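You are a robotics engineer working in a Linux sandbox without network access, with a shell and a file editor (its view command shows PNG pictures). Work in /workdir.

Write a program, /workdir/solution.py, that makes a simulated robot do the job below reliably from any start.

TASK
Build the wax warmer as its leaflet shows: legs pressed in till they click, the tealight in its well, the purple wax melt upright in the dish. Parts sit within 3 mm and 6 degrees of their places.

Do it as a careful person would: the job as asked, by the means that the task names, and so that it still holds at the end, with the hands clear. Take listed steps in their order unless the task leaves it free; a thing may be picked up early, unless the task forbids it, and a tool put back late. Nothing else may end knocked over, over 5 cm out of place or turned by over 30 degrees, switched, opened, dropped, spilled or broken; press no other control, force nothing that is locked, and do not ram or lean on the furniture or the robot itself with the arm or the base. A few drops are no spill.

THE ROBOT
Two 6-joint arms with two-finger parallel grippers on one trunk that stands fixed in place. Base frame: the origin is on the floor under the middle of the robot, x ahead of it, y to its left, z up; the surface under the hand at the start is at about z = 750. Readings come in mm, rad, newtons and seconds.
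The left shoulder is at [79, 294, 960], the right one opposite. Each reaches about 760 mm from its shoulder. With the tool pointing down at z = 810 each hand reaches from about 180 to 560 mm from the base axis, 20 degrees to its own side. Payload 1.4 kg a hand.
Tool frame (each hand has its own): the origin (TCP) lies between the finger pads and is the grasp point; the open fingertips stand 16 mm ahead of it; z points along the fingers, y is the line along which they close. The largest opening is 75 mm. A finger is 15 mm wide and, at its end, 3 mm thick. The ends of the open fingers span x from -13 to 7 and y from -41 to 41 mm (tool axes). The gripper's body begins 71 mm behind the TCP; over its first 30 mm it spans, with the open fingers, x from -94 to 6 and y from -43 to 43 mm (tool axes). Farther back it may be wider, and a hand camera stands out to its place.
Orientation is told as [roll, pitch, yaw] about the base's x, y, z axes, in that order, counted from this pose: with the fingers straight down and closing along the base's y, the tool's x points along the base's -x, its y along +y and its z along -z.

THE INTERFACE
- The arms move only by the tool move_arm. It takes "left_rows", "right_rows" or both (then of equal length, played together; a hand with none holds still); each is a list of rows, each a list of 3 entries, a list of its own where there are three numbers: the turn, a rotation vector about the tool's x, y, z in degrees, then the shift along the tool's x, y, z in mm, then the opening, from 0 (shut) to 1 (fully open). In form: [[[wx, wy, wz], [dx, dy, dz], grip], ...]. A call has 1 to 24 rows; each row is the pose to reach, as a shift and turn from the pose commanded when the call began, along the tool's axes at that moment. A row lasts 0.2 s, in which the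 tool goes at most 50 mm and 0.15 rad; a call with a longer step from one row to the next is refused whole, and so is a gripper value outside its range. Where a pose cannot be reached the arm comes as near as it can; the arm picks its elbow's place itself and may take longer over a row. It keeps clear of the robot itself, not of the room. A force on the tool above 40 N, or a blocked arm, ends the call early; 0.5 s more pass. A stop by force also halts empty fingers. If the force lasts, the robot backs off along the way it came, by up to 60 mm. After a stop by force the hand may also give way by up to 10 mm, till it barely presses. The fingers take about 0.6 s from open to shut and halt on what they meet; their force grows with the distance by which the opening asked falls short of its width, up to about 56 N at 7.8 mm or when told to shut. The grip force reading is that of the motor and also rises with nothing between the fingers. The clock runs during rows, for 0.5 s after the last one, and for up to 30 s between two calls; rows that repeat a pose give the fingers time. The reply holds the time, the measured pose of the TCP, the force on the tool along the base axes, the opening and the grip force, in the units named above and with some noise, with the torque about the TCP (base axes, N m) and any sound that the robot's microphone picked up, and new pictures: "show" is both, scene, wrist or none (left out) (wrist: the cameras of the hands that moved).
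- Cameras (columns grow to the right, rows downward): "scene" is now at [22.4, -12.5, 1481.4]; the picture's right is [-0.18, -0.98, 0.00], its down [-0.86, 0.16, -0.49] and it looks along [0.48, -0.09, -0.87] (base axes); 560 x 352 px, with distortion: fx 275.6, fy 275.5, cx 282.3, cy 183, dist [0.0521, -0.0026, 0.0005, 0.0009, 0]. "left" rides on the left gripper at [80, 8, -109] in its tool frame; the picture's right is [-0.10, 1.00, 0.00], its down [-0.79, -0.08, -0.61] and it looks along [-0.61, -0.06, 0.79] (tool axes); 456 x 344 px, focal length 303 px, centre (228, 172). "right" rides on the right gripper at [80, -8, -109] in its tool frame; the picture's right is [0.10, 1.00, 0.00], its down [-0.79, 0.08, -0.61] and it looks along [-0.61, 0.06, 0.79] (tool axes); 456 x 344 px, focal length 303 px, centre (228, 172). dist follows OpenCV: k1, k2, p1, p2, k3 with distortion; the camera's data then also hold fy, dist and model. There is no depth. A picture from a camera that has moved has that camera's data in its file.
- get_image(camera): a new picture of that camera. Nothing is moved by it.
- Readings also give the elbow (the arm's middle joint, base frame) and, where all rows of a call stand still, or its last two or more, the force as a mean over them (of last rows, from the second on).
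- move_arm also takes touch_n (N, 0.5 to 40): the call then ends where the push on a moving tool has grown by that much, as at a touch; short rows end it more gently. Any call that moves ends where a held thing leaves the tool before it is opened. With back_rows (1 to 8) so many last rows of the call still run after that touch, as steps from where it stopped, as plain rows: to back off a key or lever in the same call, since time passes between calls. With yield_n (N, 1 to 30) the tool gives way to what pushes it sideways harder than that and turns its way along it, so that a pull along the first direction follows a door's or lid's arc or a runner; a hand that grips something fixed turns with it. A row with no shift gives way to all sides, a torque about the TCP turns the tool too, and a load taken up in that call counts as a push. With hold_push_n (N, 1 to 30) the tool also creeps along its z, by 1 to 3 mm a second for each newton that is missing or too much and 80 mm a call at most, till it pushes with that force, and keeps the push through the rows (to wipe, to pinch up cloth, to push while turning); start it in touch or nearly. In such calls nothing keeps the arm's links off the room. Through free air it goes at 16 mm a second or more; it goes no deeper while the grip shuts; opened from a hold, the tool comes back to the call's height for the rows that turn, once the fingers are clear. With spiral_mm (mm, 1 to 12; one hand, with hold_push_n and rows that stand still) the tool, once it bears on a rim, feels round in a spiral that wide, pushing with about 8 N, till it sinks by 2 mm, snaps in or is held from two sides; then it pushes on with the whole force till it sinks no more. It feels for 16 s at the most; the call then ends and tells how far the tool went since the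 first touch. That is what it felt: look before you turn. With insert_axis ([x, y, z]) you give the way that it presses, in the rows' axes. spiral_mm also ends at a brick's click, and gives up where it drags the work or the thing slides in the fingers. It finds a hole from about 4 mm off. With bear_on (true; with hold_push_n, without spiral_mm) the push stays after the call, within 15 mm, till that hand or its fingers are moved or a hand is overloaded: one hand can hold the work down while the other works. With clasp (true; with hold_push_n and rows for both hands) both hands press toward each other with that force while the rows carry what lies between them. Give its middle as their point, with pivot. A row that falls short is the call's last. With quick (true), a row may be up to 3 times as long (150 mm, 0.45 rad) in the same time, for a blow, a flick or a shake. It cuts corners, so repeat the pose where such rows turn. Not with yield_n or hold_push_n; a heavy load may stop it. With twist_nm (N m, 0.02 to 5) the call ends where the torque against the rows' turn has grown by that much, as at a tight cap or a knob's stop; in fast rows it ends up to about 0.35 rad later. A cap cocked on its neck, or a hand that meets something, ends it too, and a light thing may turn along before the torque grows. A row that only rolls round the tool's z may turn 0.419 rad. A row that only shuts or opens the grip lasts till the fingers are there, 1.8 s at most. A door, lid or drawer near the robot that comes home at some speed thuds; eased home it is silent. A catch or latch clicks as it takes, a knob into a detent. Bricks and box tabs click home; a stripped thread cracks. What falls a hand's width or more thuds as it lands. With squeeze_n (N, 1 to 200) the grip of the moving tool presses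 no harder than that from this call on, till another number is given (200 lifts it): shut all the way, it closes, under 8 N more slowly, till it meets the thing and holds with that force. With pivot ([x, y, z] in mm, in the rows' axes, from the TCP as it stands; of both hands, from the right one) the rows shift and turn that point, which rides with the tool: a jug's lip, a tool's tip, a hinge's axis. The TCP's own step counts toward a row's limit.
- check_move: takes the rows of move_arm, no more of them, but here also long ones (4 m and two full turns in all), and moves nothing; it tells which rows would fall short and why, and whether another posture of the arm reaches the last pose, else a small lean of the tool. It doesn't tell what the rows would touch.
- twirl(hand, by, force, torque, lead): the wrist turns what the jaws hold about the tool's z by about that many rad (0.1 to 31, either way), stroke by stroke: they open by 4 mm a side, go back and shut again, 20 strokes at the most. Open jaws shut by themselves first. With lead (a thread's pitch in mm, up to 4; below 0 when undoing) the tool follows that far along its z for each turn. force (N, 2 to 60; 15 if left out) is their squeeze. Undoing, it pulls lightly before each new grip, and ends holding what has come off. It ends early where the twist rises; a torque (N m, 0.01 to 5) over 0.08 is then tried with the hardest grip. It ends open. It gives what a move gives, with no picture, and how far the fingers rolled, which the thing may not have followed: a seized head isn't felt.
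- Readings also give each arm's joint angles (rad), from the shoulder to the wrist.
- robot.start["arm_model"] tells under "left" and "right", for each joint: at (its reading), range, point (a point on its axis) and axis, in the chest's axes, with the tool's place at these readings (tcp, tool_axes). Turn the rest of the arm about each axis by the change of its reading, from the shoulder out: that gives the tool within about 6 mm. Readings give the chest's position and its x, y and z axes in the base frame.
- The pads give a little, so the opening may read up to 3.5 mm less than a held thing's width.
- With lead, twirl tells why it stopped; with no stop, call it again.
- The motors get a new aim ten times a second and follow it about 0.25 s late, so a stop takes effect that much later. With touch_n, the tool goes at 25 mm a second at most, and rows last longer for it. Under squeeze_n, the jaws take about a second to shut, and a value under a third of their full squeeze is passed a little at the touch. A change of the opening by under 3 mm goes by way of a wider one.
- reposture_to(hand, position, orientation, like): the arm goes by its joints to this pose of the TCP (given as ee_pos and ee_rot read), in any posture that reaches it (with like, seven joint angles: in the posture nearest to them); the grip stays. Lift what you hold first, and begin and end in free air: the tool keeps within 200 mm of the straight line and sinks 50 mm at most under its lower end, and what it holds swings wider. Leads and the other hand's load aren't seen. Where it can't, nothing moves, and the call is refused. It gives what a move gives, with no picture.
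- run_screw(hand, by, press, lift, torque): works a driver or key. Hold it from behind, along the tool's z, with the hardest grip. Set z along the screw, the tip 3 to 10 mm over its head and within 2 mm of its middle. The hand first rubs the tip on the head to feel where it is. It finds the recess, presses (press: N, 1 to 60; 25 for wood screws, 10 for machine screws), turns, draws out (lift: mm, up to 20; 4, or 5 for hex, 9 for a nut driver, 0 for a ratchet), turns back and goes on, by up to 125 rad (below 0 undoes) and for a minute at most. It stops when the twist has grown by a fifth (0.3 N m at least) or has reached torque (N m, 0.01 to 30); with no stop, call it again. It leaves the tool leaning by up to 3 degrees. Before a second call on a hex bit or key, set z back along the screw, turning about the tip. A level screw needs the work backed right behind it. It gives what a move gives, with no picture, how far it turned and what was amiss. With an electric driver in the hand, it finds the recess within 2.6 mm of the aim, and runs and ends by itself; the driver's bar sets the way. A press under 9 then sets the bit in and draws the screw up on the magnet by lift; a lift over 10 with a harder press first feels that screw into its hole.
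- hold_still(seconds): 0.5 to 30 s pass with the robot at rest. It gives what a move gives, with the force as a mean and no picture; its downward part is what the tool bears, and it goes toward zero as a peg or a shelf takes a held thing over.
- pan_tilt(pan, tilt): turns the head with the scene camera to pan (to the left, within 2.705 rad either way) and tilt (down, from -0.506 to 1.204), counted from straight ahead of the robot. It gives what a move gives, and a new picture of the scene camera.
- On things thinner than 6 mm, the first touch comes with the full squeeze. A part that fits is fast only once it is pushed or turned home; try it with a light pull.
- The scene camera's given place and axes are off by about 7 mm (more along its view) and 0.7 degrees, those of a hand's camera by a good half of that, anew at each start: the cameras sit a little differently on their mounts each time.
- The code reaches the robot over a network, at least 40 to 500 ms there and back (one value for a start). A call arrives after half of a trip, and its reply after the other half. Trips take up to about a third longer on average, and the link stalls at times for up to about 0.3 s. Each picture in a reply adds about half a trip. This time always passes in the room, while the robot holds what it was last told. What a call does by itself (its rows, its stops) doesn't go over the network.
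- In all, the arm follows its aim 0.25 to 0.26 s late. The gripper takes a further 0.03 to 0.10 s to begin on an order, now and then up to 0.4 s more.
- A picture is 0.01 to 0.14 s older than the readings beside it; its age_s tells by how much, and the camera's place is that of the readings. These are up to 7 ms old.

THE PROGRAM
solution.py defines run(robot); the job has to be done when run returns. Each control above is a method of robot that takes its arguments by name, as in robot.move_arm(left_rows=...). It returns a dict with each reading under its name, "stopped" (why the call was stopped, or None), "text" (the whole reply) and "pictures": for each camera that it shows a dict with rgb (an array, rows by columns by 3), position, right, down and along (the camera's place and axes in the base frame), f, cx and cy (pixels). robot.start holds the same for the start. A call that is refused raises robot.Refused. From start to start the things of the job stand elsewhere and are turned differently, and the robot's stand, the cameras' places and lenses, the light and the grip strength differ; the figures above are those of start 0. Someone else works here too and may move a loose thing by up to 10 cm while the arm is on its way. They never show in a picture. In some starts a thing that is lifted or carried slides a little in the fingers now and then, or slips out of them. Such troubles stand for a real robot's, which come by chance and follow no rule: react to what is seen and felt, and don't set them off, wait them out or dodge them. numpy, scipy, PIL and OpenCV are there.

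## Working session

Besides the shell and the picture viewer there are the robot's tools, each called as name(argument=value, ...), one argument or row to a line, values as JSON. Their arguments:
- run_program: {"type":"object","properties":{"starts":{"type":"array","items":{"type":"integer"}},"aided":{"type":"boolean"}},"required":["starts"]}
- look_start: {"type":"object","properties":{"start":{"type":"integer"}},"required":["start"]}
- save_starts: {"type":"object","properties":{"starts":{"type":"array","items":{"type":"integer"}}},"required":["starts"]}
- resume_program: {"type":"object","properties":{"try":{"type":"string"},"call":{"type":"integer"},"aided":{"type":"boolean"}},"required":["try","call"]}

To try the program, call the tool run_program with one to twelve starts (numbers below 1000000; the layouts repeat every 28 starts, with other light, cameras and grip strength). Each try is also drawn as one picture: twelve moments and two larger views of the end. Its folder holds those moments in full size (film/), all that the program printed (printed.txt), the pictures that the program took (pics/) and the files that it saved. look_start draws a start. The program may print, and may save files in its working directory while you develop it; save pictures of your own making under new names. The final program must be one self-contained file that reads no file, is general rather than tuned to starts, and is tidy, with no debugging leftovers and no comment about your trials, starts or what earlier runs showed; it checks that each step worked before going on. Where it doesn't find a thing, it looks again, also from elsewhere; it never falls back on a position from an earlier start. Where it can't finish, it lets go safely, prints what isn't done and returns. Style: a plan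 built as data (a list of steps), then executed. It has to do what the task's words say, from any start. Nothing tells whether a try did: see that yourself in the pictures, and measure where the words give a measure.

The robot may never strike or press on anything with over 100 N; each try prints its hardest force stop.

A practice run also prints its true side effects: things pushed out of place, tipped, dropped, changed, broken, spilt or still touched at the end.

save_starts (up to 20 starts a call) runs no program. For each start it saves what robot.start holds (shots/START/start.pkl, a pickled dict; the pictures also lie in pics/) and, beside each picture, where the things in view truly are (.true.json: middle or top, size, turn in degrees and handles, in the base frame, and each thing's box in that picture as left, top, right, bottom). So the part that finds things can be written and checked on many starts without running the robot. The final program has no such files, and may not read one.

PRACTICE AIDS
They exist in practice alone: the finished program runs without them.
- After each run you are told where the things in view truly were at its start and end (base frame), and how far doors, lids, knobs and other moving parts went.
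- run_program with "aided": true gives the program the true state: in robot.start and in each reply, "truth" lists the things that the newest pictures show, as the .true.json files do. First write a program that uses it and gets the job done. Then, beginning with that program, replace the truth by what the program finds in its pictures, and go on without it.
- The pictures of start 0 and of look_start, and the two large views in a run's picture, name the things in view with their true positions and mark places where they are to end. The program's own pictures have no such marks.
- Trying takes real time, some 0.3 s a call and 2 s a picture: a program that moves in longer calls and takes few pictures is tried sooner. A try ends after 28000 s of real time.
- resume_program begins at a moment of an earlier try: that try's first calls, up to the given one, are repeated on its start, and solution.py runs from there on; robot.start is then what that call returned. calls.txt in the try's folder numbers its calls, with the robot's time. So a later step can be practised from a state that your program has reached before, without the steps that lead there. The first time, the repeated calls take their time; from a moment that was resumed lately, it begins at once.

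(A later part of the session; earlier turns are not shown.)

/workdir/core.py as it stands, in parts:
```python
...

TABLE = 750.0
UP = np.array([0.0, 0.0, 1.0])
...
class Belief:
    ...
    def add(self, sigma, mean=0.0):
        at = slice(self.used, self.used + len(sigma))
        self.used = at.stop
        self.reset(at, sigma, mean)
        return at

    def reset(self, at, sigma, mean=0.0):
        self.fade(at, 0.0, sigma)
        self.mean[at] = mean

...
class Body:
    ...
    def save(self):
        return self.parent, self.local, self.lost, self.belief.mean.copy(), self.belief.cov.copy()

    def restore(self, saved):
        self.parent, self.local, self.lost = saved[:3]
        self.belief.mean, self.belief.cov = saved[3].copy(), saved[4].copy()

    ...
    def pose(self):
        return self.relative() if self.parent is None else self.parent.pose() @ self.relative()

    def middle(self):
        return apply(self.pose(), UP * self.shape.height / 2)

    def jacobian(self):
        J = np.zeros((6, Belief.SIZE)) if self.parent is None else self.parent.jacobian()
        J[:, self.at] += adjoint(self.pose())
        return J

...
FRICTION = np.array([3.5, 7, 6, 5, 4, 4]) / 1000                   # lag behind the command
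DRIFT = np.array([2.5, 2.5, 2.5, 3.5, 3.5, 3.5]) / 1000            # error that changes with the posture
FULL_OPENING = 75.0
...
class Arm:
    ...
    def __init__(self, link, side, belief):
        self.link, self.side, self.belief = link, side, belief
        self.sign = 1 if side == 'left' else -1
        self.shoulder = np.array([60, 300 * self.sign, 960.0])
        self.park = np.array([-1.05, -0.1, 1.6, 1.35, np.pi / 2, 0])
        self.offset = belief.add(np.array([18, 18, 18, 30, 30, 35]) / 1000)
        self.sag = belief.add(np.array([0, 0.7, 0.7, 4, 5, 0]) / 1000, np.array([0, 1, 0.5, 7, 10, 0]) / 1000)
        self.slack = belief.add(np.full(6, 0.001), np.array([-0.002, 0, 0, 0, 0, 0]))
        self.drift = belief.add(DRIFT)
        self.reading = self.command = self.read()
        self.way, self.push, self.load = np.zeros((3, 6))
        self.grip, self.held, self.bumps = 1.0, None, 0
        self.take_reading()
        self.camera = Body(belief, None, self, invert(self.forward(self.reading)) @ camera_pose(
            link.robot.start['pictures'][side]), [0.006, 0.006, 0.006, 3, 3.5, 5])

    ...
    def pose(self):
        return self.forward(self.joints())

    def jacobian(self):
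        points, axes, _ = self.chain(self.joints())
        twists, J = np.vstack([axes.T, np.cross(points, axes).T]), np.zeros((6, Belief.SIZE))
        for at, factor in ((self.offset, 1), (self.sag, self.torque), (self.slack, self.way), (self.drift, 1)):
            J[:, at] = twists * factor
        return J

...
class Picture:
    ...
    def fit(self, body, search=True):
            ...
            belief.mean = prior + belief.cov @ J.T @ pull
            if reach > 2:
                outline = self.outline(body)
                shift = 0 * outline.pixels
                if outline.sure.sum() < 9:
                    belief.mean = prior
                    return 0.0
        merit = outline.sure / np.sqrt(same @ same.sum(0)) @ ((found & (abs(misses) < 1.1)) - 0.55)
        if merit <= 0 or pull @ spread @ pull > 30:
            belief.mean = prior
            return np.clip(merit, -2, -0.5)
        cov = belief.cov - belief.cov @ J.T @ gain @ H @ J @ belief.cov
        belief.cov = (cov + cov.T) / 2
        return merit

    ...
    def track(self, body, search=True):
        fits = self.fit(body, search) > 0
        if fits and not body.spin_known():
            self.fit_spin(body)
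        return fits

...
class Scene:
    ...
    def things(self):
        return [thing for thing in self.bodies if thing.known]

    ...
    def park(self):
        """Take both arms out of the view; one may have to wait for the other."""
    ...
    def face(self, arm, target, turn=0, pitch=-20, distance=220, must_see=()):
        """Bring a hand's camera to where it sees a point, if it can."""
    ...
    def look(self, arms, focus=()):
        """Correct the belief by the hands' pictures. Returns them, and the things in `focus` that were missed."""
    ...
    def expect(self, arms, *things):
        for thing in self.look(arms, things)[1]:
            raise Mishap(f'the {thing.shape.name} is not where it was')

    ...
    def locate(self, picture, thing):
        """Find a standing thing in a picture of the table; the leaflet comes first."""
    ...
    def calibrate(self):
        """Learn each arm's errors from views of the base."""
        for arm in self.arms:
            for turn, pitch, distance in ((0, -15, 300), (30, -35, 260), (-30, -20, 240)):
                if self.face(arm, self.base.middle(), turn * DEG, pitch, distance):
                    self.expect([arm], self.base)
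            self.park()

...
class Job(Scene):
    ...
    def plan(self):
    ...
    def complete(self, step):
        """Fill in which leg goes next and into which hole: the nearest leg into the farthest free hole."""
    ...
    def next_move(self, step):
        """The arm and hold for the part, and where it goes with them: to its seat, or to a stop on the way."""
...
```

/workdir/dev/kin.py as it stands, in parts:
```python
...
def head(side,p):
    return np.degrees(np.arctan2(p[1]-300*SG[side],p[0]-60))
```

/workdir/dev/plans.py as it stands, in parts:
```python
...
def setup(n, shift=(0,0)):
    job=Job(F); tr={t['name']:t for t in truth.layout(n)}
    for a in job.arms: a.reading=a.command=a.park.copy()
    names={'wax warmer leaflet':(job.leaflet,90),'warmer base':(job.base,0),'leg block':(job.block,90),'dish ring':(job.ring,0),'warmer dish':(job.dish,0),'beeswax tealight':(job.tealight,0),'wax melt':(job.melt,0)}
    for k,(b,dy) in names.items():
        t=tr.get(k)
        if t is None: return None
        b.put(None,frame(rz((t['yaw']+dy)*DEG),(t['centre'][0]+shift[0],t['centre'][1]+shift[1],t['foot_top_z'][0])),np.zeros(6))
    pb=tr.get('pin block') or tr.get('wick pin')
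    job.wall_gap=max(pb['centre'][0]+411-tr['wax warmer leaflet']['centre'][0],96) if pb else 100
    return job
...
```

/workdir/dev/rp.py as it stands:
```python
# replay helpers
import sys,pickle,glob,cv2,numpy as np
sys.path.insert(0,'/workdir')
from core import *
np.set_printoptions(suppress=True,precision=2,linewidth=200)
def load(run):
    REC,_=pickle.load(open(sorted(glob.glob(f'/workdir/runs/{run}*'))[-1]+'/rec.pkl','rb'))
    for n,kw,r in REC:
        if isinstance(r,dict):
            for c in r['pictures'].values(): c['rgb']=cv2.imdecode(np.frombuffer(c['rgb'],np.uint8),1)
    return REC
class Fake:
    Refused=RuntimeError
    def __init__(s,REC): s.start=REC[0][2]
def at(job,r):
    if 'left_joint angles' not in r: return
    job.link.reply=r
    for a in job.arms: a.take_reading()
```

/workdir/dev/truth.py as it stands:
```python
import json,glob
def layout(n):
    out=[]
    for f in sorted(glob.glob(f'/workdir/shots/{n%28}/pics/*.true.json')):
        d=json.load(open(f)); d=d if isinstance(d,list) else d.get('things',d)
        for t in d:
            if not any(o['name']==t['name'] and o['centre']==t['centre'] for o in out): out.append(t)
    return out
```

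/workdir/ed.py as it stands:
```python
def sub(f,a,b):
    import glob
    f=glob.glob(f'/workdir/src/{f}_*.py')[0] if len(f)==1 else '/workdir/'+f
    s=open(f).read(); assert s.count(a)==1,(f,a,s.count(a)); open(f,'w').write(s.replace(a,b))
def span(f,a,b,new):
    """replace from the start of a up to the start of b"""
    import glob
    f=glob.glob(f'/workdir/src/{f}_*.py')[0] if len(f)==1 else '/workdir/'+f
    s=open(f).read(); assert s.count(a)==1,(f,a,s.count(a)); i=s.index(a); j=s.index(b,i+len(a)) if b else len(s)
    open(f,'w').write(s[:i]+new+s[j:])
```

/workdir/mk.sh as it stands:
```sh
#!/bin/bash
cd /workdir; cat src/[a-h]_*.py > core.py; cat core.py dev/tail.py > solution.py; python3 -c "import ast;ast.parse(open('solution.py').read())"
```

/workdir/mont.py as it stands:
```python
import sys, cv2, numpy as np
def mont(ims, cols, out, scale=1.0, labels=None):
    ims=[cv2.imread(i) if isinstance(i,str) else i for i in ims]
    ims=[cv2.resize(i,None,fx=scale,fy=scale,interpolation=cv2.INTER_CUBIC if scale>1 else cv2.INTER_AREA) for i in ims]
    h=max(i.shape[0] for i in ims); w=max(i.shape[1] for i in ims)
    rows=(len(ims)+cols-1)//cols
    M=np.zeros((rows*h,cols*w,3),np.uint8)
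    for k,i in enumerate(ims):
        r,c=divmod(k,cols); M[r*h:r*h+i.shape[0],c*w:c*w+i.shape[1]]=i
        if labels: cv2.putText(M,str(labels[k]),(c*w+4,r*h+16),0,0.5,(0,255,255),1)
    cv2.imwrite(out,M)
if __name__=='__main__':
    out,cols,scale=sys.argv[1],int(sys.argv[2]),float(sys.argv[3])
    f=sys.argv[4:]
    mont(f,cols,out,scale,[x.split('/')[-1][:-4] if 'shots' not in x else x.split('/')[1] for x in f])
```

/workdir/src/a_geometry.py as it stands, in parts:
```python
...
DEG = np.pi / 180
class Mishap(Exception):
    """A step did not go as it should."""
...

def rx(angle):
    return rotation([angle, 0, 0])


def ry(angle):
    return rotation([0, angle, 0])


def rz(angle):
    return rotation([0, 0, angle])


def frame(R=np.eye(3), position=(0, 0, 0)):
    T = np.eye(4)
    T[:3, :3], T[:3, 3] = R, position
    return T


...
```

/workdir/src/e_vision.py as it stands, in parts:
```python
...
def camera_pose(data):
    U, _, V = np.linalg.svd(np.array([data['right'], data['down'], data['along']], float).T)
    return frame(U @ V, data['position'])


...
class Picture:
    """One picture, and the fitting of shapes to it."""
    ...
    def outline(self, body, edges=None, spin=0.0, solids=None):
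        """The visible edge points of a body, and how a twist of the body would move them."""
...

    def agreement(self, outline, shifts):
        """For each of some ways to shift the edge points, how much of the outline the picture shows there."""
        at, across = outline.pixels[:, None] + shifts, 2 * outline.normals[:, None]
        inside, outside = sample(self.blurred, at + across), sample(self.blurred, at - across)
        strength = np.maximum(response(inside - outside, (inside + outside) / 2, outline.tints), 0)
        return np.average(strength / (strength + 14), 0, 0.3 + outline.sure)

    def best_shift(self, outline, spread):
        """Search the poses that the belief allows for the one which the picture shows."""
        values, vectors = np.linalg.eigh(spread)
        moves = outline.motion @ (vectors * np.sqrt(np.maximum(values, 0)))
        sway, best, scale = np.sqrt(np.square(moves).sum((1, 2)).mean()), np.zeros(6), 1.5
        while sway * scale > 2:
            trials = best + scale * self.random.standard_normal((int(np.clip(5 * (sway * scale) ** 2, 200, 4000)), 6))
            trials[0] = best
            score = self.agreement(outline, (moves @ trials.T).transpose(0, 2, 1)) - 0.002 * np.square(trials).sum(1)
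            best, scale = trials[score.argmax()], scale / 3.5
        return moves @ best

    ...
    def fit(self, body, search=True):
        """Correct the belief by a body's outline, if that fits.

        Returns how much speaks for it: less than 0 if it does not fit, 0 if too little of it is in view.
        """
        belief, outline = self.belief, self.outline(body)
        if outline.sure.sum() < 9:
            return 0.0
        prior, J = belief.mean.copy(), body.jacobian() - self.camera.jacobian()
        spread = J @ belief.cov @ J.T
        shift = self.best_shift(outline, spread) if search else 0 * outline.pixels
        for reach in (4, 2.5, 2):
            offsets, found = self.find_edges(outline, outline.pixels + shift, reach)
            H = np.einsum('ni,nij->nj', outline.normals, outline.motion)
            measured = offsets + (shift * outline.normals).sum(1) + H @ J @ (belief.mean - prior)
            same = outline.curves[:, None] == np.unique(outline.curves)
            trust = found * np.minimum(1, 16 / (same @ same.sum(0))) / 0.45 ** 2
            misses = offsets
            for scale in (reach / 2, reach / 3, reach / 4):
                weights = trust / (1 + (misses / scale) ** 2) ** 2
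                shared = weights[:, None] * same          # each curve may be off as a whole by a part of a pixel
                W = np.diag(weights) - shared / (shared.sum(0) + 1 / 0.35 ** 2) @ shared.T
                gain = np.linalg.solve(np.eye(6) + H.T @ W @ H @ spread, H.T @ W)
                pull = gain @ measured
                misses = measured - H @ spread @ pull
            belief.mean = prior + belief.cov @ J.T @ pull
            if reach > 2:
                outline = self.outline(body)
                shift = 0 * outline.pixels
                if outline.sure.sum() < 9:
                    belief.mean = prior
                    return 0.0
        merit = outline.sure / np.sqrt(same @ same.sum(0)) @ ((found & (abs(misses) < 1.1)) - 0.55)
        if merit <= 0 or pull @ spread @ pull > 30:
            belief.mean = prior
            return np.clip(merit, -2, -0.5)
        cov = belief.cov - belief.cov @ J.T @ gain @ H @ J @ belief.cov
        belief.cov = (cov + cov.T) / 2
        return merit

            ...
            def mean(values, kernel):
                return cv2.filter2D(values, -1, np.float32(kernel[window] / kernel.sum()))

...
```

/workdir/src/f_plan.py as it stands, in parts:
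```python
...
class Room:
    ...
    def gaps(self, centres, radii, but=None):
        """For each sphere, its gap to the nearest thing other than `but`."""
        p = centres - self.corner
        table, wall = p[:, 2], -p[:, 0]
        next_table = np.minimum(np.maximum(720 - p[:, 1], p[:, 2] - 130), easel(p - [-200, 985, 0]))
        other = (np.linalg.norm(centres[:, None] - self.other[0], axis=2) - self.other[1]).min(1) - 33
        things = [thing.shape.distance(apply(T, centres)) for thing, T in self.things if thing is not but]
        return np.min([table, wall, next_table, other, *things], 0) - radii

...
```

```bash
cd /workdir; cat > dev/first_fit.py <<'EOF'
import sys; sys.path.insert(0,'/workdir/dev')
from rp import *
rng=np.random.default_rng(1); tot=bad=0
for run in ['024_start7','024_start11','024_start6','024_start17','022_start3']:
    REC=load(run); job=Job(Fake(REC))
    for arm in job.arms: Picture(REC[0][2]['pictures'][arm.side], arm.camera, []).fit(arm)
    seen=set()
    for i,(n,kw,r) in enumerate(REC[:30]):
        at(job,r)
        if n!='get_image': continue
        cam=kw['camera']; data=r['pictures'][cam]
        if cam=='scene':
            job.head.local=camera_pose(data); p=Picture(data,job.head,job.arms)
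            for th in job.untouched: job.locate(p,th)
            continue
        arm=job.arms[cam=='right']; p=Picture(data,arm.camera,job.things()+job.arms)
        if cam not in seen:
            seen.add(cam); sv=job.base.save(); ms=[]
            for k in range(6): ms.append(p.fit(job.base)); job.base.restore(sv)
            out=[]
            for k in range(25):
                if max(ms)>0:
                    # truth := best fit; prior := truth minus a large error
                    for _ in range(9):
                        job.base.restore(sv)
                        if p.fit(job.base)>0.9*max(ms): break
                    job.belief.cov=sv[4].copy(); job.belief.mean[arm.offset]+=1.3*rng.standard_normal(6)*np.array([18,18,18,30,30,35])/1000
                    out.append(p.fit(job.base)); job.base.restore(sv)
            out=np.array(out); tot+=len(out); bad+=((out>0)&(out<0.8*max(ms))).sum()
            print(run,cam,np.round(ms),'perturbed: ok',(out>=0.8*max(ms)).sum(),'wrong',np.round(out[(out>0)&(out<0.8*max(ms))]),'none',(out<=0).sum())
        p.fit(job.base)
EOF
python3 dev/first_fit.py; python3 - <<'EOF'
import sys; sys.path.insert(0,'/workdir')
from ed import *
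sub('e','def agreement(self, outline, shifts):','def agreement(self, outline, shifts, leeway=2.0):')
sub('e','shifts, 2 * outline.normals[:, None]','shifts, leeway * outline.normals[:, None]')
sub('e',"""            score = self.agreement(outline, (moves @ trials.T).transpose(0, 2, 1)) - 0.002 * np.square(trials).sum(1)
            best, scale = trials[score.argmax()], scale / 3.5""","""            score = self.agreement(outline, (moves @ trials.T).transpose(0, 2, 1), np.clip(sway * scale / 7, 2, 7))
            best, scale = trials[(score - 0.002 * np.square(trials).sum(1)).argmax()], scale / 3.5""")
EOF
./mk.sh; echo; python3 dev/first_fit.py
```

```text
024_start7 left [11. 11. 11. 11. 11. 11.] perturbed: ok 24 wrong [] none 1
024_start7 right [-2. -2. -1. -2. -2. -2.] perturbed: ok 0 wrong [] none 0
024_start11 left [11. 11. 11. 11. 11. 11.] perturbed: ok 21 wrong [4. 7. 3.] none 1
024_start11 right [11. 11. 11. 11. 11. 11.] perturbed: ok 24 wrong [5.] none 0
024_start6 left [11. 11. 11. 11. 11. 11.] perturbed: ok 22 wrong [6. 8. 4.] none 0
024_start6 right [11. 11. 11. 11. 11. 11.] perturbed: ok 25 wrong [] none 0
024_start17 left [12. 12. 12. 12. 12. 12.] perturbed: ok 20 wrong [5. 5. 2.] none 2
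024_start17 right [12. 12. 12. 12. 12. 12.] perturbed: ok 22 wrong [3.] none 2
022_start3 left [12. 12. 12. 12. 12. 12.] perturbed: ok 22 wrong [5. 6.] none 1
022_start3 right [12. 12. 12. 12. 12. 12.] perturbed: ok 23 wrong [5.] none 1

024_start7 left [11. 11. 11. 11. 11. 11.] perturbed: ok 24 wrong [] none 1
024_start7 right [-2. -2. -2. -2. -2. -2.] perturbed: ok 0 wrong [] none 0
024_start11 left [11. 11. 11. 11. 11. 11.] perturbed: ok 21 wrong [3. 7. 3.] none 1
024_start11 right [11. 11. 11. 11. 11. 11.] perturbed: ok 24 wrong [5.] none 0
024_start6 left [11. 11. 11. 11. 11. 11.] perturbed: ok 24 wrong [4.] none 0
024_start6 right [11. 11. 11. 11. 11. 11.] perturbed: ok 25 wrong [] none 0
024_start17 left [12. 12. 12. 12. 12. 12.] perturbed: ok 20 wrong [5. 5. 2.] none 2
024_start17 right [12. 12. 12. 12. 12. 12.] perturbed: ok 22 wrong [3.] none 2
022_start3 left [12. 12. 12. 12. 12. 12.] perturbed: ok 22 wrong [5. 6.] none 1
022_start3 right [12. 12. 12. 12. 12. 12.] perturbed: ok 23 wrong [5.] none 1
```

```bash
cd /workdir; cat > /tmp/f.py <<'EOF'
import sys; sys.path.insert(0,'/workdir/dev')
from rp import *
from mont import mont
REC=load('024_start7'); job=Job(Fake(REC)); ims=[]
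for arm in job.arms: Picture(REC[0][2]['pictures'][arm.side], arm.camera, []).fit(arm)
for i,(n,kw,r) in enumerate(REC[:30]):
    at(job,r)
    if n!='get_image': continue
    cam=kw['camera']; data=r['pictures'][cam]
    if cam=='scene':
        job.head.local=camera_pose(data); p=Picture(data,job.head,job.arms)
        for th in job.untouched: job.locate(p,th)
        continue
    arm=job.arms[cam=='right']; p=Picture(data,arm.camera,job.things()+job.arms)
    if cam=='right':
        im=cv2.resize(data['rgb'][...,::-1],None,fx=1.6,fy=1.6); o=p.outline(job.base)
        J=job.base.jacobian()-arm.camera.jacobian(); S=J@job.belief.cov@J.T
        m=o.motion.mean(0); print('sigma px',np.sqrt(np.diag(m@S@m.T)), arm.reading, job.base.pose()[:3,3])
        sh=p.best_shift(o,S); print('shift',sh.mean(0))
        for q,s in zip(o.pixels,sh):
            cv2.circle(im,tuple((q*1.6).astype(int)),1,(0,0,255),-1); cv2.circle(im,tuple(((q+s)*1.6).astype(int)),1,(0,255,255),-1)
        for th in job.things():
            if th.shape.edges and th is not job.base:
                for q in p.outline(th).pixels: cv2.circle(im,tuple((q*1.6).astype(int)),1,(255,0,0),-1)
        ims.append(im)
    else: p.fit(job.base)
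mont(ims,2,'/workdir/v/a.png')
EOF
python3 /tmp/f.py
```

```text
sigma px [13.91 18.65] [ 0.54  0.27  1.78  0.64  1.57 -0.01] [520.74 -14.39 750.  ]
shift [ 1.16 48.07]
sigma px [14.96 21.61] [0.57 0.03 2.18 0.21 1.6  0.03] [520.74 -14.39 750.  ]
shift [ 3.4  61.03]
```

View /workdir/v/a.png

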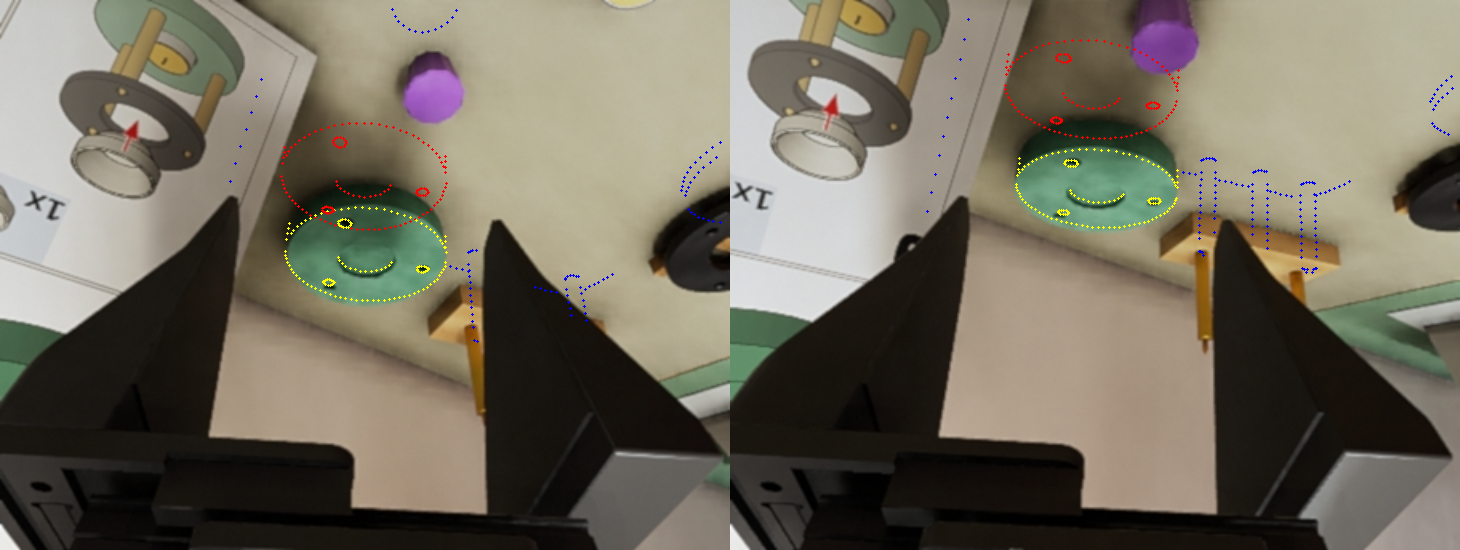

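```bash
cd /workdir; python3 - <<'EOF'
import sys; sys.path.insert(0,'/workdir')
from ed import *
sub('e','def agreement(self, outline, shifts, leeway=2.0):','def agreement(self, outline, shifts):')
sub('e','shifts, leeway * outline.normals[:, None]','shifts, 2 * outline.normals[:, None]')
sub('e',"""            score = self.agreement(outline, (moves @ trials.T).transpose(0, 2, 1), np.clip(sway * scale / 7, 2, 7))
""","""            score = self.agreement(outline, (moves @ trials.T).transpose(0, 2, 1))
""")
span('e',"        belief, outline = self.belief, self.outline(body)\n","            offsets, found =",'''        belief, prior = self.belief, self.belief.mean.copy()
        rounds = [(4, 1.0 * search), (2.5, 0), (2, 0)]        # reach in pixels, share of the doubt that is searched
        while rounds:
            (reach, doubt), outline = rounds.pop(0), self.outline(body)
            if outline.sure.sum() < 9:
                belief.mean = prior
                return 0.0
            J = body.jacobian() - self.camera.jacobian()
            spread = J @ belief.cov @ J.T
            shift = self.best_shift(outline, doubt * spread)
            if doubt == 1 and abs(shift).max() > 15:
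                rounds.insert(0, (4, 0.04))
''')
span('e',"            if reach > 2:\n","        merit = outline.sure","")
EOF
./mk.sh; python3 dev/first_fit.py
```

```text
024_start7 left [11. 11. 11. 11. 11. 11.] perturbed: ok 25 wrong [] none 0
024_start7 right [-0. -0. -0. -0. -0. -0.] perturbed: ok 0 wrong [] none 0
024_start11 left [11. 11. 11. 11. 11. 11.] perturbed: ok 25 wrong [] none 0
024_start11 right [11. 11. 11. 11. 11. 11.] perturbed: ok 25 wrong [] none 0
024_start6 left [11. 11. 11. 11. 11. 11.] perturbed: ok 25 wrong [] none 0
024_start6 right [11. 11. 11. 11. 11. 11.] perturbed: ok 25 wrong [] none 0
024_start17 left [12. 12. 12. 12. 12. 12.] perturbed: ok 25 wrong [] none 0
024_start17 right [12. 12. 12. 12. 12. 12.] perturbed: ok 25 wrong [] none 0
022_start3 left [12. 12. 12. 12. 12. 12.] perturbed: ok 25 wrong [] none 0
022_start3 right [12. 12. 12. 12. 12. 12.] perturbed: ok 25 wrong [] none 0
```

```bash
cd /workdir; sed -i 's/^        if merit <= 0 or pull/        if DEBUG: print(merit, pull @ spread @ pull)\n        if merit <= 0 or pull/; s/^TABLE = 750.0/TABLE = 750.0; DEBUG = 1/' core.py; cat > /tmp/f.py <<'EOF'
import sys; sys.path.insert(0,'/workdir/dev')
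from rp import *
import core
for run in ('024_start7','024_start11'):
  core.DEBUG=0
  REC=load(run); job=Job(Fake(REC)); ims=[]
  for arm in job.arms: Picture(REC[0][2]['pictures'][arm.side], arm.camera, []).fit(arm)
  for i,(n,kw,r) in enumerate(REC[:30]):
    at(job,r)
    if n!='get_image': continue
    cam=kw['camera']; data=r['pictures'][cam]
    if cam=='scene':
        job.head.local=camera_pose(data); p=Picture(data,job.head,job.arms)
        for th in job.untouched: job.locate(p,th)
        continue
    arm=job.arms[cam=='right']; p=Picture(data,arm.camera,job.things()+job.arms)
    core.DEBUG=1; print(cam,end=' '); p.fit(job.base); print('   offsets',1000*job.belief.mean[arm.offset], job.belief.mean[arm.camera.at]*[1000,1000,1000,1,1,1])
EOF
python3 /tmp/f.py; ./mk.sh
```

```text
left 11.379999337906032 5.690922677702644
   offsets [ -7.14  -8.56  -3.75  32.77   9.6  -57.28] [-0.38 -2.08 -3.44  3.02  3.37  5.32]
left 11.122192513576426 1.2837454534523103
   offsets [ -4.57  -8.84   1.54  27.16  11.28 -52.43] [-1.25 -2.79 -3.36  3.12  3.28  5.31]
left 9.595199795555068 1.1620466608306452
   offsets [ -2.43  -9.66   2.92  29.55  13.76 -48.09] [-0.79 -3.25 -3.35  3.19  3.32  5.33]
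right 10.99800772015085 47.44630497121161
   offsets [0. 0. 0. 0. 0. 0.] [ 1.99  0.86 -2.6  -0.08  2.59  3.65]
right 11.780370977490024 49.01868256114917
   offsets [0. 0. 0. 0. 0. 0.] [ 1.99  0.86 -2.6  -0.08  2.59  3.65]
left 10.977135671326739 6.68387982258822
   offsets [ 13.37 -10.91  -2.18 -45.44 -24.06  16.73] [-1.79  0.82  0.81  3.92 -1.39  3.68]
left 11.471709222447053 3.72528744031244
   offsets [ 17.78  -8.44  -3.99 -51.88 -15.18  30.1 ] [-1.    0.13  0.76  4.02 -1.3   3.69]
left 11.882548893750979 1.7101461887583873
   offsets [ 17.33  -7.72  -5.17 -51.87 -17.51  26.96] [-0.72 -0.04  0.8   4.04 -1.27  3.68]
right 11.155645685733758 8.242755753632423
   offsets [-19.49 -18.21  -3.39 -10.68  12.26 -72.55] [ 3.94  1.77 -1.71 -0.97  0.47 -0.52]
right 11.5131097355776 2.351711087240964
   offsets [-19.94 -20.68  -2.06 -12.14   8.86 -77.85] [ 4.66  1.83 -1.73 -0.97  0.56 -0.54]
```

```bash
cd /workdir; sed -i 's/belief.add(np.array(\[18, 18, 18, 30, 30, 35\])/belief.add(np.array([50, 50, 50, 50, 50, 50])/; s/pull > 30/pull > 100/' core.py; cat > /tmp/f.py <<'EOF'
import sys; sys.path.insert(0,'/workdir/dev')
from rp import *
np.set_printoptions(precision=0); A=[]
for run in ('024_start7','022_start7','024_start11','024_start6','024_start10','024_start12','024_start13','024_start15','024_start17','022_start3','022_start8','022_start9','021_start4','021_start5','020_start1','020_start2'):
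  REC=load(run); job=Job(Fake(REC)); ims=[]
  for arm in job.arms: Picture(REC[0][2]['pictures'][arm.side], arm.camera, []).fit(arm)
  ms=[]; ns=0; n_hand=0
  for i,(n,kw,r) in enumerate(REC[:90]):
    at(job,r)
    if n!='get_image': continue
    cam=kw['camera']; data=r['pictures'][cam]
    if cam=='scene':
        job.head.local=camera_pose(data); p=Picture(data,job.head,job.arms)
        for th in job.untouched: job.locate(p,th)
        ns+=1
        if ns>1 and 'start7' not in run: break
        continue
    arm=job.arms[cam=='right']; p=Picture(data,arm.camera,job.things()+job.arms)
    ms.append(p.fit(job.base))
    for th in job.things():
        if th not in (job.base,job.leaflet,job.rest): p.track(th)
  sd=1000*np.sqrt(np.diag(job.belief.cov))
  print(run,np.array(ms)[:7],*[1000*job.belief.mean[a.offset] for a in job.arms],'sd',sd[job.arms[1].offset]); A+=[1000*job.belief.mean[a.offset] for a in job.arms]
A=np.array(A); print(A.mean(0),A.std(0))
EOF
python3 /tmp/f.py; ./mk.sh
```

```text
024_start7 [11. 11. 10. 11. 12. 11. 11.] [ 30. -22.  28.  22.   7. -56.] [-55.  46. -20. 163. -44. -42.] sd [ 4.  9. 10.  6.  4.  7.]
022_start7 [12. 11.  9. 11. 12. 11. 11.] [ 30. -15.  19.  26.  10. -52.] [-58.  56. -30. 171. -49. -51.] sd [ 3.  9. 10.  5.  4.  6.]
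024_start11 [11. 11. 12. 11. 11. 11.] [  9.  -5. -11. -52. -19.  24.] [-22. -19.  -5. -17.   7. -78.] sd [ 6. 11. 13.  7.  5.  7.]
024_start6 [11. 12. 10. 11. 11. 10.] [ 10. -22.  20. -21.  -1.  27.] [ -5.  -5.  -3.  25.  29. -22.] sd [ 6. 10. 11.  6.  5.  8.]
024_start10 [12. 11. 11. 12. 11. 11.] [  3.  -4.  -7.  30.  40. -52.] [ 17. -40.  23. -22.  -1.   9.] sd [ 6. 10. 11.  6.  5.  8.]
024_start12 [11. 12. 11. 11. 12. 11.] [ -6.  11. -26.  65.  45. -48.] [ 27. -37.  27. -27.  25.   1.] sd [ 5. 11. 14.  7.  4.  6.]
024_start13 [12. 12. 11. 12. 12. 11.] [-17.  -2.  -6.  36.  -7. -52.] [ 24. -44.  26. -32.  -3. -53.] sd [ 6. 10. 11.  7.  6.  9.]
024_start15 [12. 12. 11. 11. 12. 11.] [-14.  -3. -12.   9.  18.  -9.] [  9. -16.  -4. -26.  14.  14.] sd [6. 8. 9. 5. 4. 6.]
024_start17 [12. 11. 10. 12. 11. 11.] [  3.  -4. -11.  -2.  38.   2.] [ 13. -29.  14. -42.  23.   9.] sd [ 6. 11. 12.  7.  5.  8.]
022_start3 [12. 12. 11. 12. 12. 11.] [-17.  -9.  16.  58.  -2. -25.] [ 12. -20.  14.  23.   4.  46.] sd [ 5. 10. 12.  6.  3.  6.]
022_start8 [11. 11. 10. 11. 12. 11.] [-18.   2.  -6.  42.   6.  -1.] [  1. -23.  12.   7. -17. -17.] sd [ 6. 11. 13.  6.  4.  8.]
022_start9 [11. 11. 10. 11. 11. 11.] [-29. -11.   4.  32.  -0.  -0.] [  9. -28.  10. -25. -24. -34.] sd [ 5.  9. 10.  5.  3.  6.]
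021_start4 [11. 12. 11. 11. 11. 11.] [  4.   1. -10.  26.  42.  -6.] [  2. -37.  21. -22. -20.  15.] sd [ 5. 11. 11.  6.  5.  8.]
021_start5 [12. 12. 10. 11. 11. 11.] [-27.  -5.  -3.  42.  -1.   7.] [  9. -21.   9.  -9. -14. -33.] sd [ 5. 11. 13.  7.  5.  8.]
020_start1 [11. 12. 12. 12. 12. 10.] [  5. -30.  27. -42. -27.  68.] [-17. -15.   5.  12.   9. -24.] sd [ 7. 11. 12.  6.  5.  8.]
020_start2 [11. 12. 10. 11. 11. 11.] [ 18.  -2. -28. -21.  37. -57.] [ -7.  15. -34.  20.  25.  37.] sd [ 6. 12. 14.  7.  5.  9.]
[ -2. -10.   2.  14.   5. -14.] [21. 21. 18. 50. 24. 35.]
```

```bash
cd /workdir; python3 - <<'EOF'
import sys; sys.path.insert(0,'/workdir')
from ed import *
sub('d',"belief.add(np.array([18, 18, 18, 30, 30, 35]) / 1000)","belief.add(OFFSETS)")
sub('d',"DRIFT = np","OFFSETS = np.array([25, 22, 22, 55, 35, 45]) / 1000                # error of the readings\nDRIFT = np")
sub('d',"self.grip, self.held, self.bumps = 1.0, None, 0","self.grip, self.held, self.bumps = 1.0, None, 0\n        self.berth = 30.0                         # room to spare until its errors are known")
sub('f',"other, *things], 0) - radii","other, *things], 0) - radii - self.arm.berth")
sub('g',"""                if self.face(arm, self.base.middle(), turn * DEG, pitch, distance):
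                    self.expect([arm], self.base)
""","""                if self.face(arm, self.base.middle(), turn * DEG, pitch, distance) and self.look([arm], [self.base])[1]:
                    self.belief.reset(arm.offset, 1.6 * OFFSETS)
                    raise Mishap(f'the {arm.side} hand does not see the base')
                arm.berth = 0.0
""")
sub('dev/plans.py',"a.reading=a.command=a.park.copy()","a.reading=a.command=a.park.copy(); a.berth=0")
sub('dev/plans.py',"+411-tr['wax warmer leaflet']['centre'][0],96)","+411-tr['wax warmer leaflet']['centre'][0],93)")
EOF
./mk.sh; python3 dev/first_fit.py
```

```text
024_start7 left [11. 11. 11. 11. 11. 11.] perturbed: ok 25 wrong [] none 0
024_start7 right [-0. -0. -0. -0. -0. -0.] perturbed: ok 0 wrong [] none 0
024_start11 left [11. 11. 11. 11. 11. 11.] perturbed: ok 25 wrong [] none 0
024_start11 right [11. 11. 11. 11. 11. 11.] perturbed: ok 25 wrong [] none 0
024_start6 left [11. 11. 11. 11. 11. 11.] perturbed: ok 25 wrong [] none 0
024_start6 right [11. 11. 11. 11. 11. 11.] perturbed: ok 25 wrong [] none 0
024_start17 left [12. 12. 12. 12. 12. 12.] perturbed: ok 25 wrong [] none 0
024_start17 right [12. 12. 12. 12. 12. 12.] perturbed: ok 25 wrong [] none 0
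022_start3 left [12. 12. 12. 12. 12. 12.] perturbed: ok 25 wrong [] none 0
022_start3 right [12. 12. 12. 12. 12. 12.] perturbed: ok 25 wrong [] none 0
```

```bash
cd /workdir; (timeout 560 python3 dev/plans.py 17 6 13 7 0 1 2 3 4 > /tmp/p1.txt 2>&1 &) ; timeout 560 python3 dev/plans.py 5 8 9 10 11 12 14 15 16 > /tmp/p2.txt 2>&1; sleep 5; cat /tmp/p1.txt /tmp/p2.txt
```

```text
17 (0, 0) l30 e1.3 g24 | r35 e1.7 g25 | r40 e1.6 g30 | l25 e2.0 g42 | l35 e2.5 g36 | r25 e2.6 g37 | l35 e1.5 g18
6 (0, 0) r-10 e2.5 g19 | r30 e1.1 g25 | l40 e2.5 g23 | l25 e2.3 g70 | l25 e2.4 g32 | r0 e2.4 g22 | l25 e2.2 g27
13 (0, 0) l25 e1.2 g38 | r35 e1.4 g25 | r35 e1.1 g25 | l25 e2.1 g42 | r25 e1.3 g36 | l30 e1.7 g19 | l25 e2.0 g30
7 (0, 0) l25 e1.9 g44 | l35 e1.4 g29 | l25 e1.7 g54 | l35 e1.6 g52 | r25 e1.1 g39 | r25 e2.6 g28 | l30 e1.6 g27
0 (0, 0) l30 e1.9 g43 | l40 e1.9 g23 | l35 e1.5 g25 | l25 e1.7 g47 | l30 e2.4 g38 | r35 e2.7 g30 | l30 e1.6 g51
1 (0, 0) r25 e2.5 g30 | l40 e2.0 g26 | l45 e1.9 g31 | r30 e1.1 g44 | r25 e1.5 g39 | r25 e2.6 g29 | r25 e2.5 g34
5 (0, 0) r25 e2.3 g44 | r25 e1.0 g26 | r35 e1.2 g25 | l30 e1.9 g42 | r25 e1.5 g39 | r25 e2.5 g49 | l35 e1.4 g26
8 (0, 0) r25 e2.3 g29 | r35 e1.1 g25 | l25 e1.3 g24 | l30 e1.8 g42 | r25 e1.6 g39 | r25 e2.5 g43 | l35 e1.1 g25
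9 (0, 0) r25 e2.4 g28 | r35 e1.0 g19 | r30 e1.0 g20 | r25 e1.1 g24 | r25 e1.6 g38 | r25 e2.4 g54 | r30 e1.9 g26
10 (0, 0) l25 e1.2 g27 | l40 e1.0 g20 | l35 e1.2 g26 | r35 e1.0 g26 | l25 e2.2 g39 | r25 e2.6 g25 | r25 e2.6 g23
11 (0, 0) r25 e2.3 g44 | r55 e1.0 g23 | r50 e1.0 g22 | r45 e1.1 g27 | r25 e1.4 g39 | r25 e2.2 g54 | r25 e2.1 g52
12 incomplete
14 (0, 0) r25 e1.8 g27 | l35 e1.0 g19 | l25 e1.0 g37 | l40 e1.1 g32 | l25 e2.3 g39 | r25 e2.2 g54 | r25 e2.3 g52
15 incomplete
16 (0, 0) r25 e2.1 g44 | l35 e1.3 g29 | l30 e1.4 g42 | l25 e1.6 g42 | r25 e1.1 g39 | r25 e2.4 g54 | r25 e2.0 g30
```

```bash
cd /workdir; pkill -f plans.py; sed -i 's/^        if merit <= 0 or pull/        if DEBUG: print(merit, pull @ spread @ pull)\n        if merit <= 0 or pull/; s/^TABLE = 750.0/TABLE = 750.0; DEBUG = 1/; s/pull > 30/pull > 100/' core.py; cat > /tmp/f.py <<'EOF'
import sys; sys.path.insert(0,'/workdir/dev')
from rp import *
import core
for run in ('024_start7',):
  core.DEBUG=0
  REC=load(run); job=Job(Fake(REC)); ims=[]
  for arm in job.arms: Picture(REC[0][2]['pictures'][arm.side], arm.camera, []).fit(arm)
  for i,(n,kw,r) in enumerate(REC[:30]):
    at(job,r)
    if n!='get_image': continue
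    cam=kw['camera']; data=r['pictures'][cam]
    if cam=='scene':
        job.head.local=camera_pose(data); p=Picture(data,job.head,job.arms)
        for th in job.untouched: job.locate(p,th)
        continue
    arm=job.arms[cam=='right']; p=Picture(data,arm.camera,job.things()+job.arms)
    core.DEBUG=1; print(cam,end=' '); p.fit(job.base); print('   offsets',1000*job.belief.mean[arm.offset], job.belief.mean[arm.camera.at]*[1000,1000,1000,1,1,1], job.base.pose()[:3,3], 1000*job.belief.mean[arm.sag])
  print([t['centre'] for t in REC[0][2]['truth'] if t['name']=='warmer base'])
EOF
python3 /tmp/f.py; ./mk.sh; cat > /tmp/prof.py <<'EOF'
import sys; sys.path.insert(0,'/workdir/dev')
import cProfile,pstats,plans
job=plans.setup(0); step=job.complete(job.plan()[1])
cProfile.run('job.next_move(step)','/tmp/prof'); pstats.Stats('/tmp/prof').sort_stats('cumtime').print_stats(16)
EOF
python3 /tmp/prof.py | tail -22 | cut -c1-150
```

```text
left 11.379999337906032 3.5642748302673968
   offsets [ -9.77  -7.46  -7.63  36.56   7.98 -62.7 ] [-0.73 -1.68 -3.55  2.96  3.32  5.33] [522.02 -13.03 750.  ] [ 0.    0.92  0.46  7.08 10.    0.  ]
left 10.854931271664 1.7945511358081703
   offsets [ -5.43  -9.57   1.62  27.66  10.75 -53.79] [-1.29 -2.54 -3.48  3.09  3.27  5.31] [521.71 -14.27 750.  ] [ 0.    0.84  0.5   7.04 10.02  0.  ]
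left 9.862461037467494 1.149599978667679
   offsets [ -3.1  -10.47   3.14  29.72  13.22 -49.77] [-0.74 -2.96 -3.48  3.15  3.33  5.33] [520.86 -14.06 750.  ] [ 0.    0.69  0.5   7.   10.11  0.  ]
right 11.386075132396487 32.60483324556968
   offsets [-51.96  43.07 -35.04 149.2  -41.15 -49.64] [ 5.25  3.17 -2.81 -0.41  2.96  3.68] [512.22 -22.34 750.01] [ 0.    1.35  0.3   7.49 10.    0.  ]
right 11.780370977490024 6.2552042874308675
   offsets [-52.88  44.3  -27.66 149.41 -44.08 -43.14] [ 4.8   3.15 -2.8  -0.41  2.91  3.69] [510.33 -23.77 750.03] [ 0.    0.9   0.37  8.7  10.05  0.  ]
[[526.0, -19.0, 761.0]]
   Ordered by: cumulative time
   List reduced from 141 to 16 due to restriction <16>

   ncalls  tottime  percall  cumtime  percall filename:lineno(function)
        1    0.000    0.000    8.366    8.366 {built-in method builtins.exec}
        1    0.000    0.000    8.366    8.366 <string>:1(<module>)
        1    0.001    0.001    8.365    8.365 /workdir/core.py:1433(next_move)
        2    0.003    0.001    8.351    4.176 /workdir/core.py:1419(grasp_costs)
        4    0.042    0.011    8.341    2.085 /workdir/core.py:1051(hold_costs)
     2887    0.050    0.000    6.825    0.002 /workdir/core.py:1016(grip_gaps)
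     2887    0.659    0.000    3.172    0.001 /workdir/core.py:1000(gaps)
     5778    0.450    0.000    2.258    0.000 /workdir/core.py:413(chain)
    49886    0.086    0.000    2.155    0.000 /workdir/core.py:36(rotation)
     2891    0.141    0.000    2.123    0.001 /workdir/core.py:512(spheres)
    49886    1.967    0.000    1.967    0.000 {Rodrigues}
     2887    0.146    0.000    1.453    0.001 /workdir/core.py:522(trunk_gap)
    23096    0.942    0.000    1.195    0.000 /workdir/core.py:158(distance)
     2887    0.005    0.000    1.184    0.000 /workdir/core.py:427(forward)
    24670    0.024    0.000    1.138    0.000 /workdir/core.py:53(rz)
     9336    0.476    0.000    1.101    0.000 /workdir/core.py:430(inverse)
```

```bash
cd /workdir; python3 - <<'EOF'
import sys; sys.path.insert(0,'/workdir')
from ed import *
sub('e',"pull @ spread @ pull > 30:","pull @ spread @ pull > max(30, 5 * merit):")
span('a',"def rx(angle):","def frame(",'''def rx(angle):
    c, s = np.cos(angle), np.sin(angle)
    return np.array([[1, 0, 0], [0, c, -s], [0, s, c]])


def ry(angle):
    c, s = np.cos(angle), np.sin(angle)
    return np.array([[c, 0, s], [0, 1, 0], [-s, 0, c]])


def rz(angle):
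    c, s = np.cos(angle), np.sin(angle)
    return np.array([[c, -s, 0], [s, c, 0], [0, 0, 1]])


''')
EOF
./mk.sh
```

```text
(no output)
```

run_program(
  starts=[11,12,17,7],
  aided=true,
)

```text
start 11: the program ran to its end; ended at 778 s after 450 calls; force stops 0; side effects: none; picture: runs/026_start11/film.png
truly, at the start (base frame, mm): warmer base middle [537.0, -201.0, 761.0], turned 104.0 degrees; beeswax tealight middle [384.0, -180.0, 758.0], turned -19.0 degrees; dish ring middle [464.0, 23.0, 768.0], turned -50.0 degrees; warmer dish middle [382.0, -494.0, 763.0], turned -63.0 degrees; wax melt middle [361.0, -55.0, 762.0], turned 87.0 degrees; warmer leg middle [645.0, 10.0, 810.0], turned 92.0 degrees; warmer leg middle [647.0, -40.0, 810.0], turned 92.0 degrees; warmer leg middle [649.0, -90.0, 810.0], turned 92.0 degrees; ring rest middle [464.0, 23.0, 757.0], turned -70.0 degrees; wick pin middle [279.0, 371.0, 807.0], turned 90.0 degrees; pin block middle [280.0, 370.0, 767.0], turned -90.0 degrees; wax warmer leaflet middle [570.0, -500.0, 883.0], turned -87.0 degrees; leg block middle [647.0, -40.0, 761.0], turned -88.0 degrees
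truly, at the end (base frame, mm): warmer base middle [537.0, -201.0, 761.0], turned 104.0 degrees; beeswax tealight middle [538.0, -202.0, 775.0], turned -25.0 degrees; dish ring middle [538.0, -201.0, 851.0], turned -136.0 degrees; warmer dish middle [537.0, -201.0, 854.0], turned -20.0 degrees; wax melt middle [537.0, -200.0, 858.0], turned 57.0 degrees; warmer leg middle [566.0, -231.0, 810.0], turned 53.0 degrees; warmer leg middle [549.0, -162.0, 810.0], turned 106.0 degrees; warmer leg middle [498.0, -211.0, 810.0], turned 106.0 degrees; wick pin middle [279.0, 371.0, 807.0], turned 90.0 degrees; pin block middle [280.0, 370.0, 767.0], turned -90.0 degrees; ball mould leaflet middle [489.0, 510.0, 883.0], turned -90.0 degrees; wax warmer leaflet middle [570.0, -500.0, 883.0], turned -87.0 degrees

start 12: the program ran to its end; ended at 776 s after 440 calls; force stops 0; side effects: none; picture: runs/026_start12/film.png
truly, at the start (base frame, mm): warmer base middle [528.0, -138.0, 761.0], turned 2.0 degrees; beeswax tealight middle [471.0, -378.0, 758.0], turned 144.0 degrees; dish ring middle [511.0, 92.0, 768.0], turned -97.0 degrees; warmer dish middle [464.0, -286.0, 763.0], turned 39.0 degrees; wax melt middle [393.0, -409.0, 762.0], turned -122.0 degrees; warmer leg middle [689.0, 28.0, 810.0], turned 71.0 degrees; warmer leg middle [673.0, -19.0, 810.0], turned 71.0 degrees; warmer leg middle [656.0, -66.0, 810.0], turned 71.0 degrees; wick pin middle [329.0, 421.0, 807.0], turned 90.0 degrees; pin block middle [330.0, 420.0, 767.0], turned -90.0 degrees; clamp ring middle [200.0, 435.0, 767.0], turned 90.0 degrees; ball mould leaflet middle [539.0, 560.0, 883.0], turned -90.0 degrees; seal rest middle [290.0, 710.0, 761.0], turned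 90.0 degrees; wax warmer leaflet middle [637.0, -431.0, 883.0], turned -89.0 degrees; ring rest middle [511.0, 92.0, 757.0], turned -117.0 degrees
truly, at the end (base frame, mm): warmer base middle [528.0, -138.0, 761.0], turned 2.0 degrees; beeswax tealight middle [528.0, -138.0, 775.0], turned 178.0 degrees; dish ring middle [528.0, -139.0, 851.0], turned -117.0 degrees; warmer dish middle [528.0, -138.0, 854.0], turned 60.0 degrees; wax melt middle [528.0, -139.0, 858.0], turned -80.0 degrees; warmer leg middle [494.0, -160.0, 810.0], turned 42.0 degrees; warmer leg middle [527.0, -97.0, 810.0], turned 73.0 degrees; warmer leg middle [565.0, -157.0, 810.0], turned 53.0 degrees; wick pin middle [329.0, 421.0, 807.0], turned 90.0 degrees; upper mould half middle [170.0, 550.0, 774.0], turned 90.0 degrees; clamp ring middle [200.0, 435.0, 767.0], turned 90.0 degrees; lower mould half middle [190.0, 670.0, 770.0], turned 90.0 degrees; pin block middle [330.0, 420.0, 767.0], turned -90.0 degrees; mould seal middle [290.0, 710.0, 770.0], turned 90.0 degrees; seal rest middle [290.0, 710.0, 761.0], turned 90.0 degrees; ball mould leaflet middle [539.0, 560.0, 883.0], turned -90.0 degrees
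the dish is not where it was; trying again

start 17: the program ran to its end; ended at 931 s after 481 calls; force stops 0; side effects: none; picture: runs/026_start17/film.png
truly, at the start (base frame, mm): warmer base middle [497.0, -85.0, 761.0], turned 170.0 degrees; beeswax tealight middle [273.0, -203.0, 758.0], turned -155.0 degrees; dish ring middle [309.0, 57.0, 768.0], turned -84.0 degrees; warmer dish middle [272.0, -129.0, 763.0], turned -100.0 degrees; wax melt middle [535.0, 31.0, 762.0], turned -158.0 degrees; warmer leg middle [434.0, 148.0, 810.0], turned 85.0 degrees; warmer leg middle [429.0, 98.0, 810.0], turned 85.0 degrees; warmer leg middle [425.0, 48.0, 810.0], turned 85.0 degrees; ring rest middle [309.0, 57.0, 757.0], turned -104.0 degrees; leg block middle [429.0, 98.0, 761.0], turned -95.0 degrees; wax warmer leaflet middle [466.0, -389.0, 883.0], turned -99.0 degrees; pin block middle [180.0, 470.0, 767.0], turned -90.0 degrees
truly, at the end (base frame, mm): warmer base middle [497.0, -85.0, 761.0], turned 170.0 degrees; beeswax tealight middle [497.0, -84.0, 775.0], turned -124.0 degrees; dish ring middle [498.0, -85.0, 851.0], turned -70.0 degrees; warmer dish middle [497.0, -85.0, 854.0], turned -139.0 degrees; wax melt middle [497.0, -84.0, 858.0], turned -171.0 degrees; warmer leg middle [466.0, -59.0, 810.0], turned 70.0 degrees; warmer leg middle [490.0, -125.0, 810.0], turned -31.0 degrees; warmer leg middle [536.0, -71.0, 810.0], turned 51.0 degrees; wick pin middle [179.0, 471.0, 807.0], turned 90.0 degrees; pin block middle [180.0, 470.0, 767.0], turned -90.0 degrees; ball mould leaflet middle [388.0, 610.0, 883.0], turned -90.0 degrees; wax warmer leaflet middle [466.0, -389.0, 883.0], turned -99.0 degrees; mould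 tube middle [212.0, -877.0, 809.0], turned 90.0 degrees; mould tube middle [268.0, -877.0, 809.0], turned 90.0 degrees
the fingers missed the ring; trying again

start 7: the program ran to its end; ended at 1279 s after 707 calls; force stops 0; side effects: none; picture: runs/026_start7/film.png
truly, at the start (base frame, mm): warmer base middle [526.0, -19.0, 761.0], turned -93.0 degrees; beeswax tealight middle [312.0, -48.0, 758.0], turned 132.0 degrees; dish ring middle [353.0, 177.0, 768.0], turned -47.0 degrees; warmer dish middle [298.0, -333.0, 763.0], turned 100.0 degrees; wax melt middle [406.0, -74.0, 762.0], turned 52.0 degrees; warmer leg middle [510.0, 201.0, 810.0], turned 107.0 degrees; warmer leg middle [525.0, 153.0, 810.0], turned 107.0 degrees; warmer leg middle [539.0, 105.0, 810.0], turned 107.0 degrees; ring rest middle [353.0, 177.0, 757.0], turned -67.0 degrees; wax warmer leaflet middle [539.0, -331.0, 883.0], turned -87.0 degrees; leg block middle [525.0, 153.0, 761.0], turned -73.0 degrees; wick pin middle [229.0, 521.0, 807.0], turned 90.0 degrees; pin block middle [230.0, 520.0, 767.0], turned -90.0 degrees
truly, at the end (base frame, mm): warmer base middle [526.0, -18.0, 761.0], turned -93.0 degrees; beeswax tealight middle [527.0, -18.0, 775.0], turned 158.0 degrees; dish ring middle [527.0, -18.0, 851.0], turned -93.0 degrees; warmer dish middle [527.0, -18.0, 854.0], turned -177.0 degrees; wax melt middle [526.0, -18.0, 858.0], turned 68.0 degrees; warmer leg middle [505.0, -53.0, 810.0], turned 67.0 degrees; warmer leg middle [508.0, 18.0, 810.0], turned 96.0 degrees; wick pin middle [229.0, 521.0, 807.0], turned 90.0 degrees; pin block middle [230.0, 520.0, 767.0], turned -90.0 degrees; ball mould leaflet middle [438.0,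 660.0, 883.0], turned -90.0 degrees; mould tube middle [262.0, -827.0, 809.0], turned 90.0 degrees; mould tube middle [318.0, -827.0, 809.0], turned 90.0 degrees; wax warmer leaflet middle [539.0, -331.0, 883.0], turned -87.0 degrees; mould tube middle [262.0, -883.0, 809.0], turned 90.0 degrees; mould tube middle [318.0, -883.0, 809.0], turned 90.0 degrees; tube block middle [290.0, -855.0, 761.0], turned -90.0 degrees
the dish does not go into its place; trying again
```

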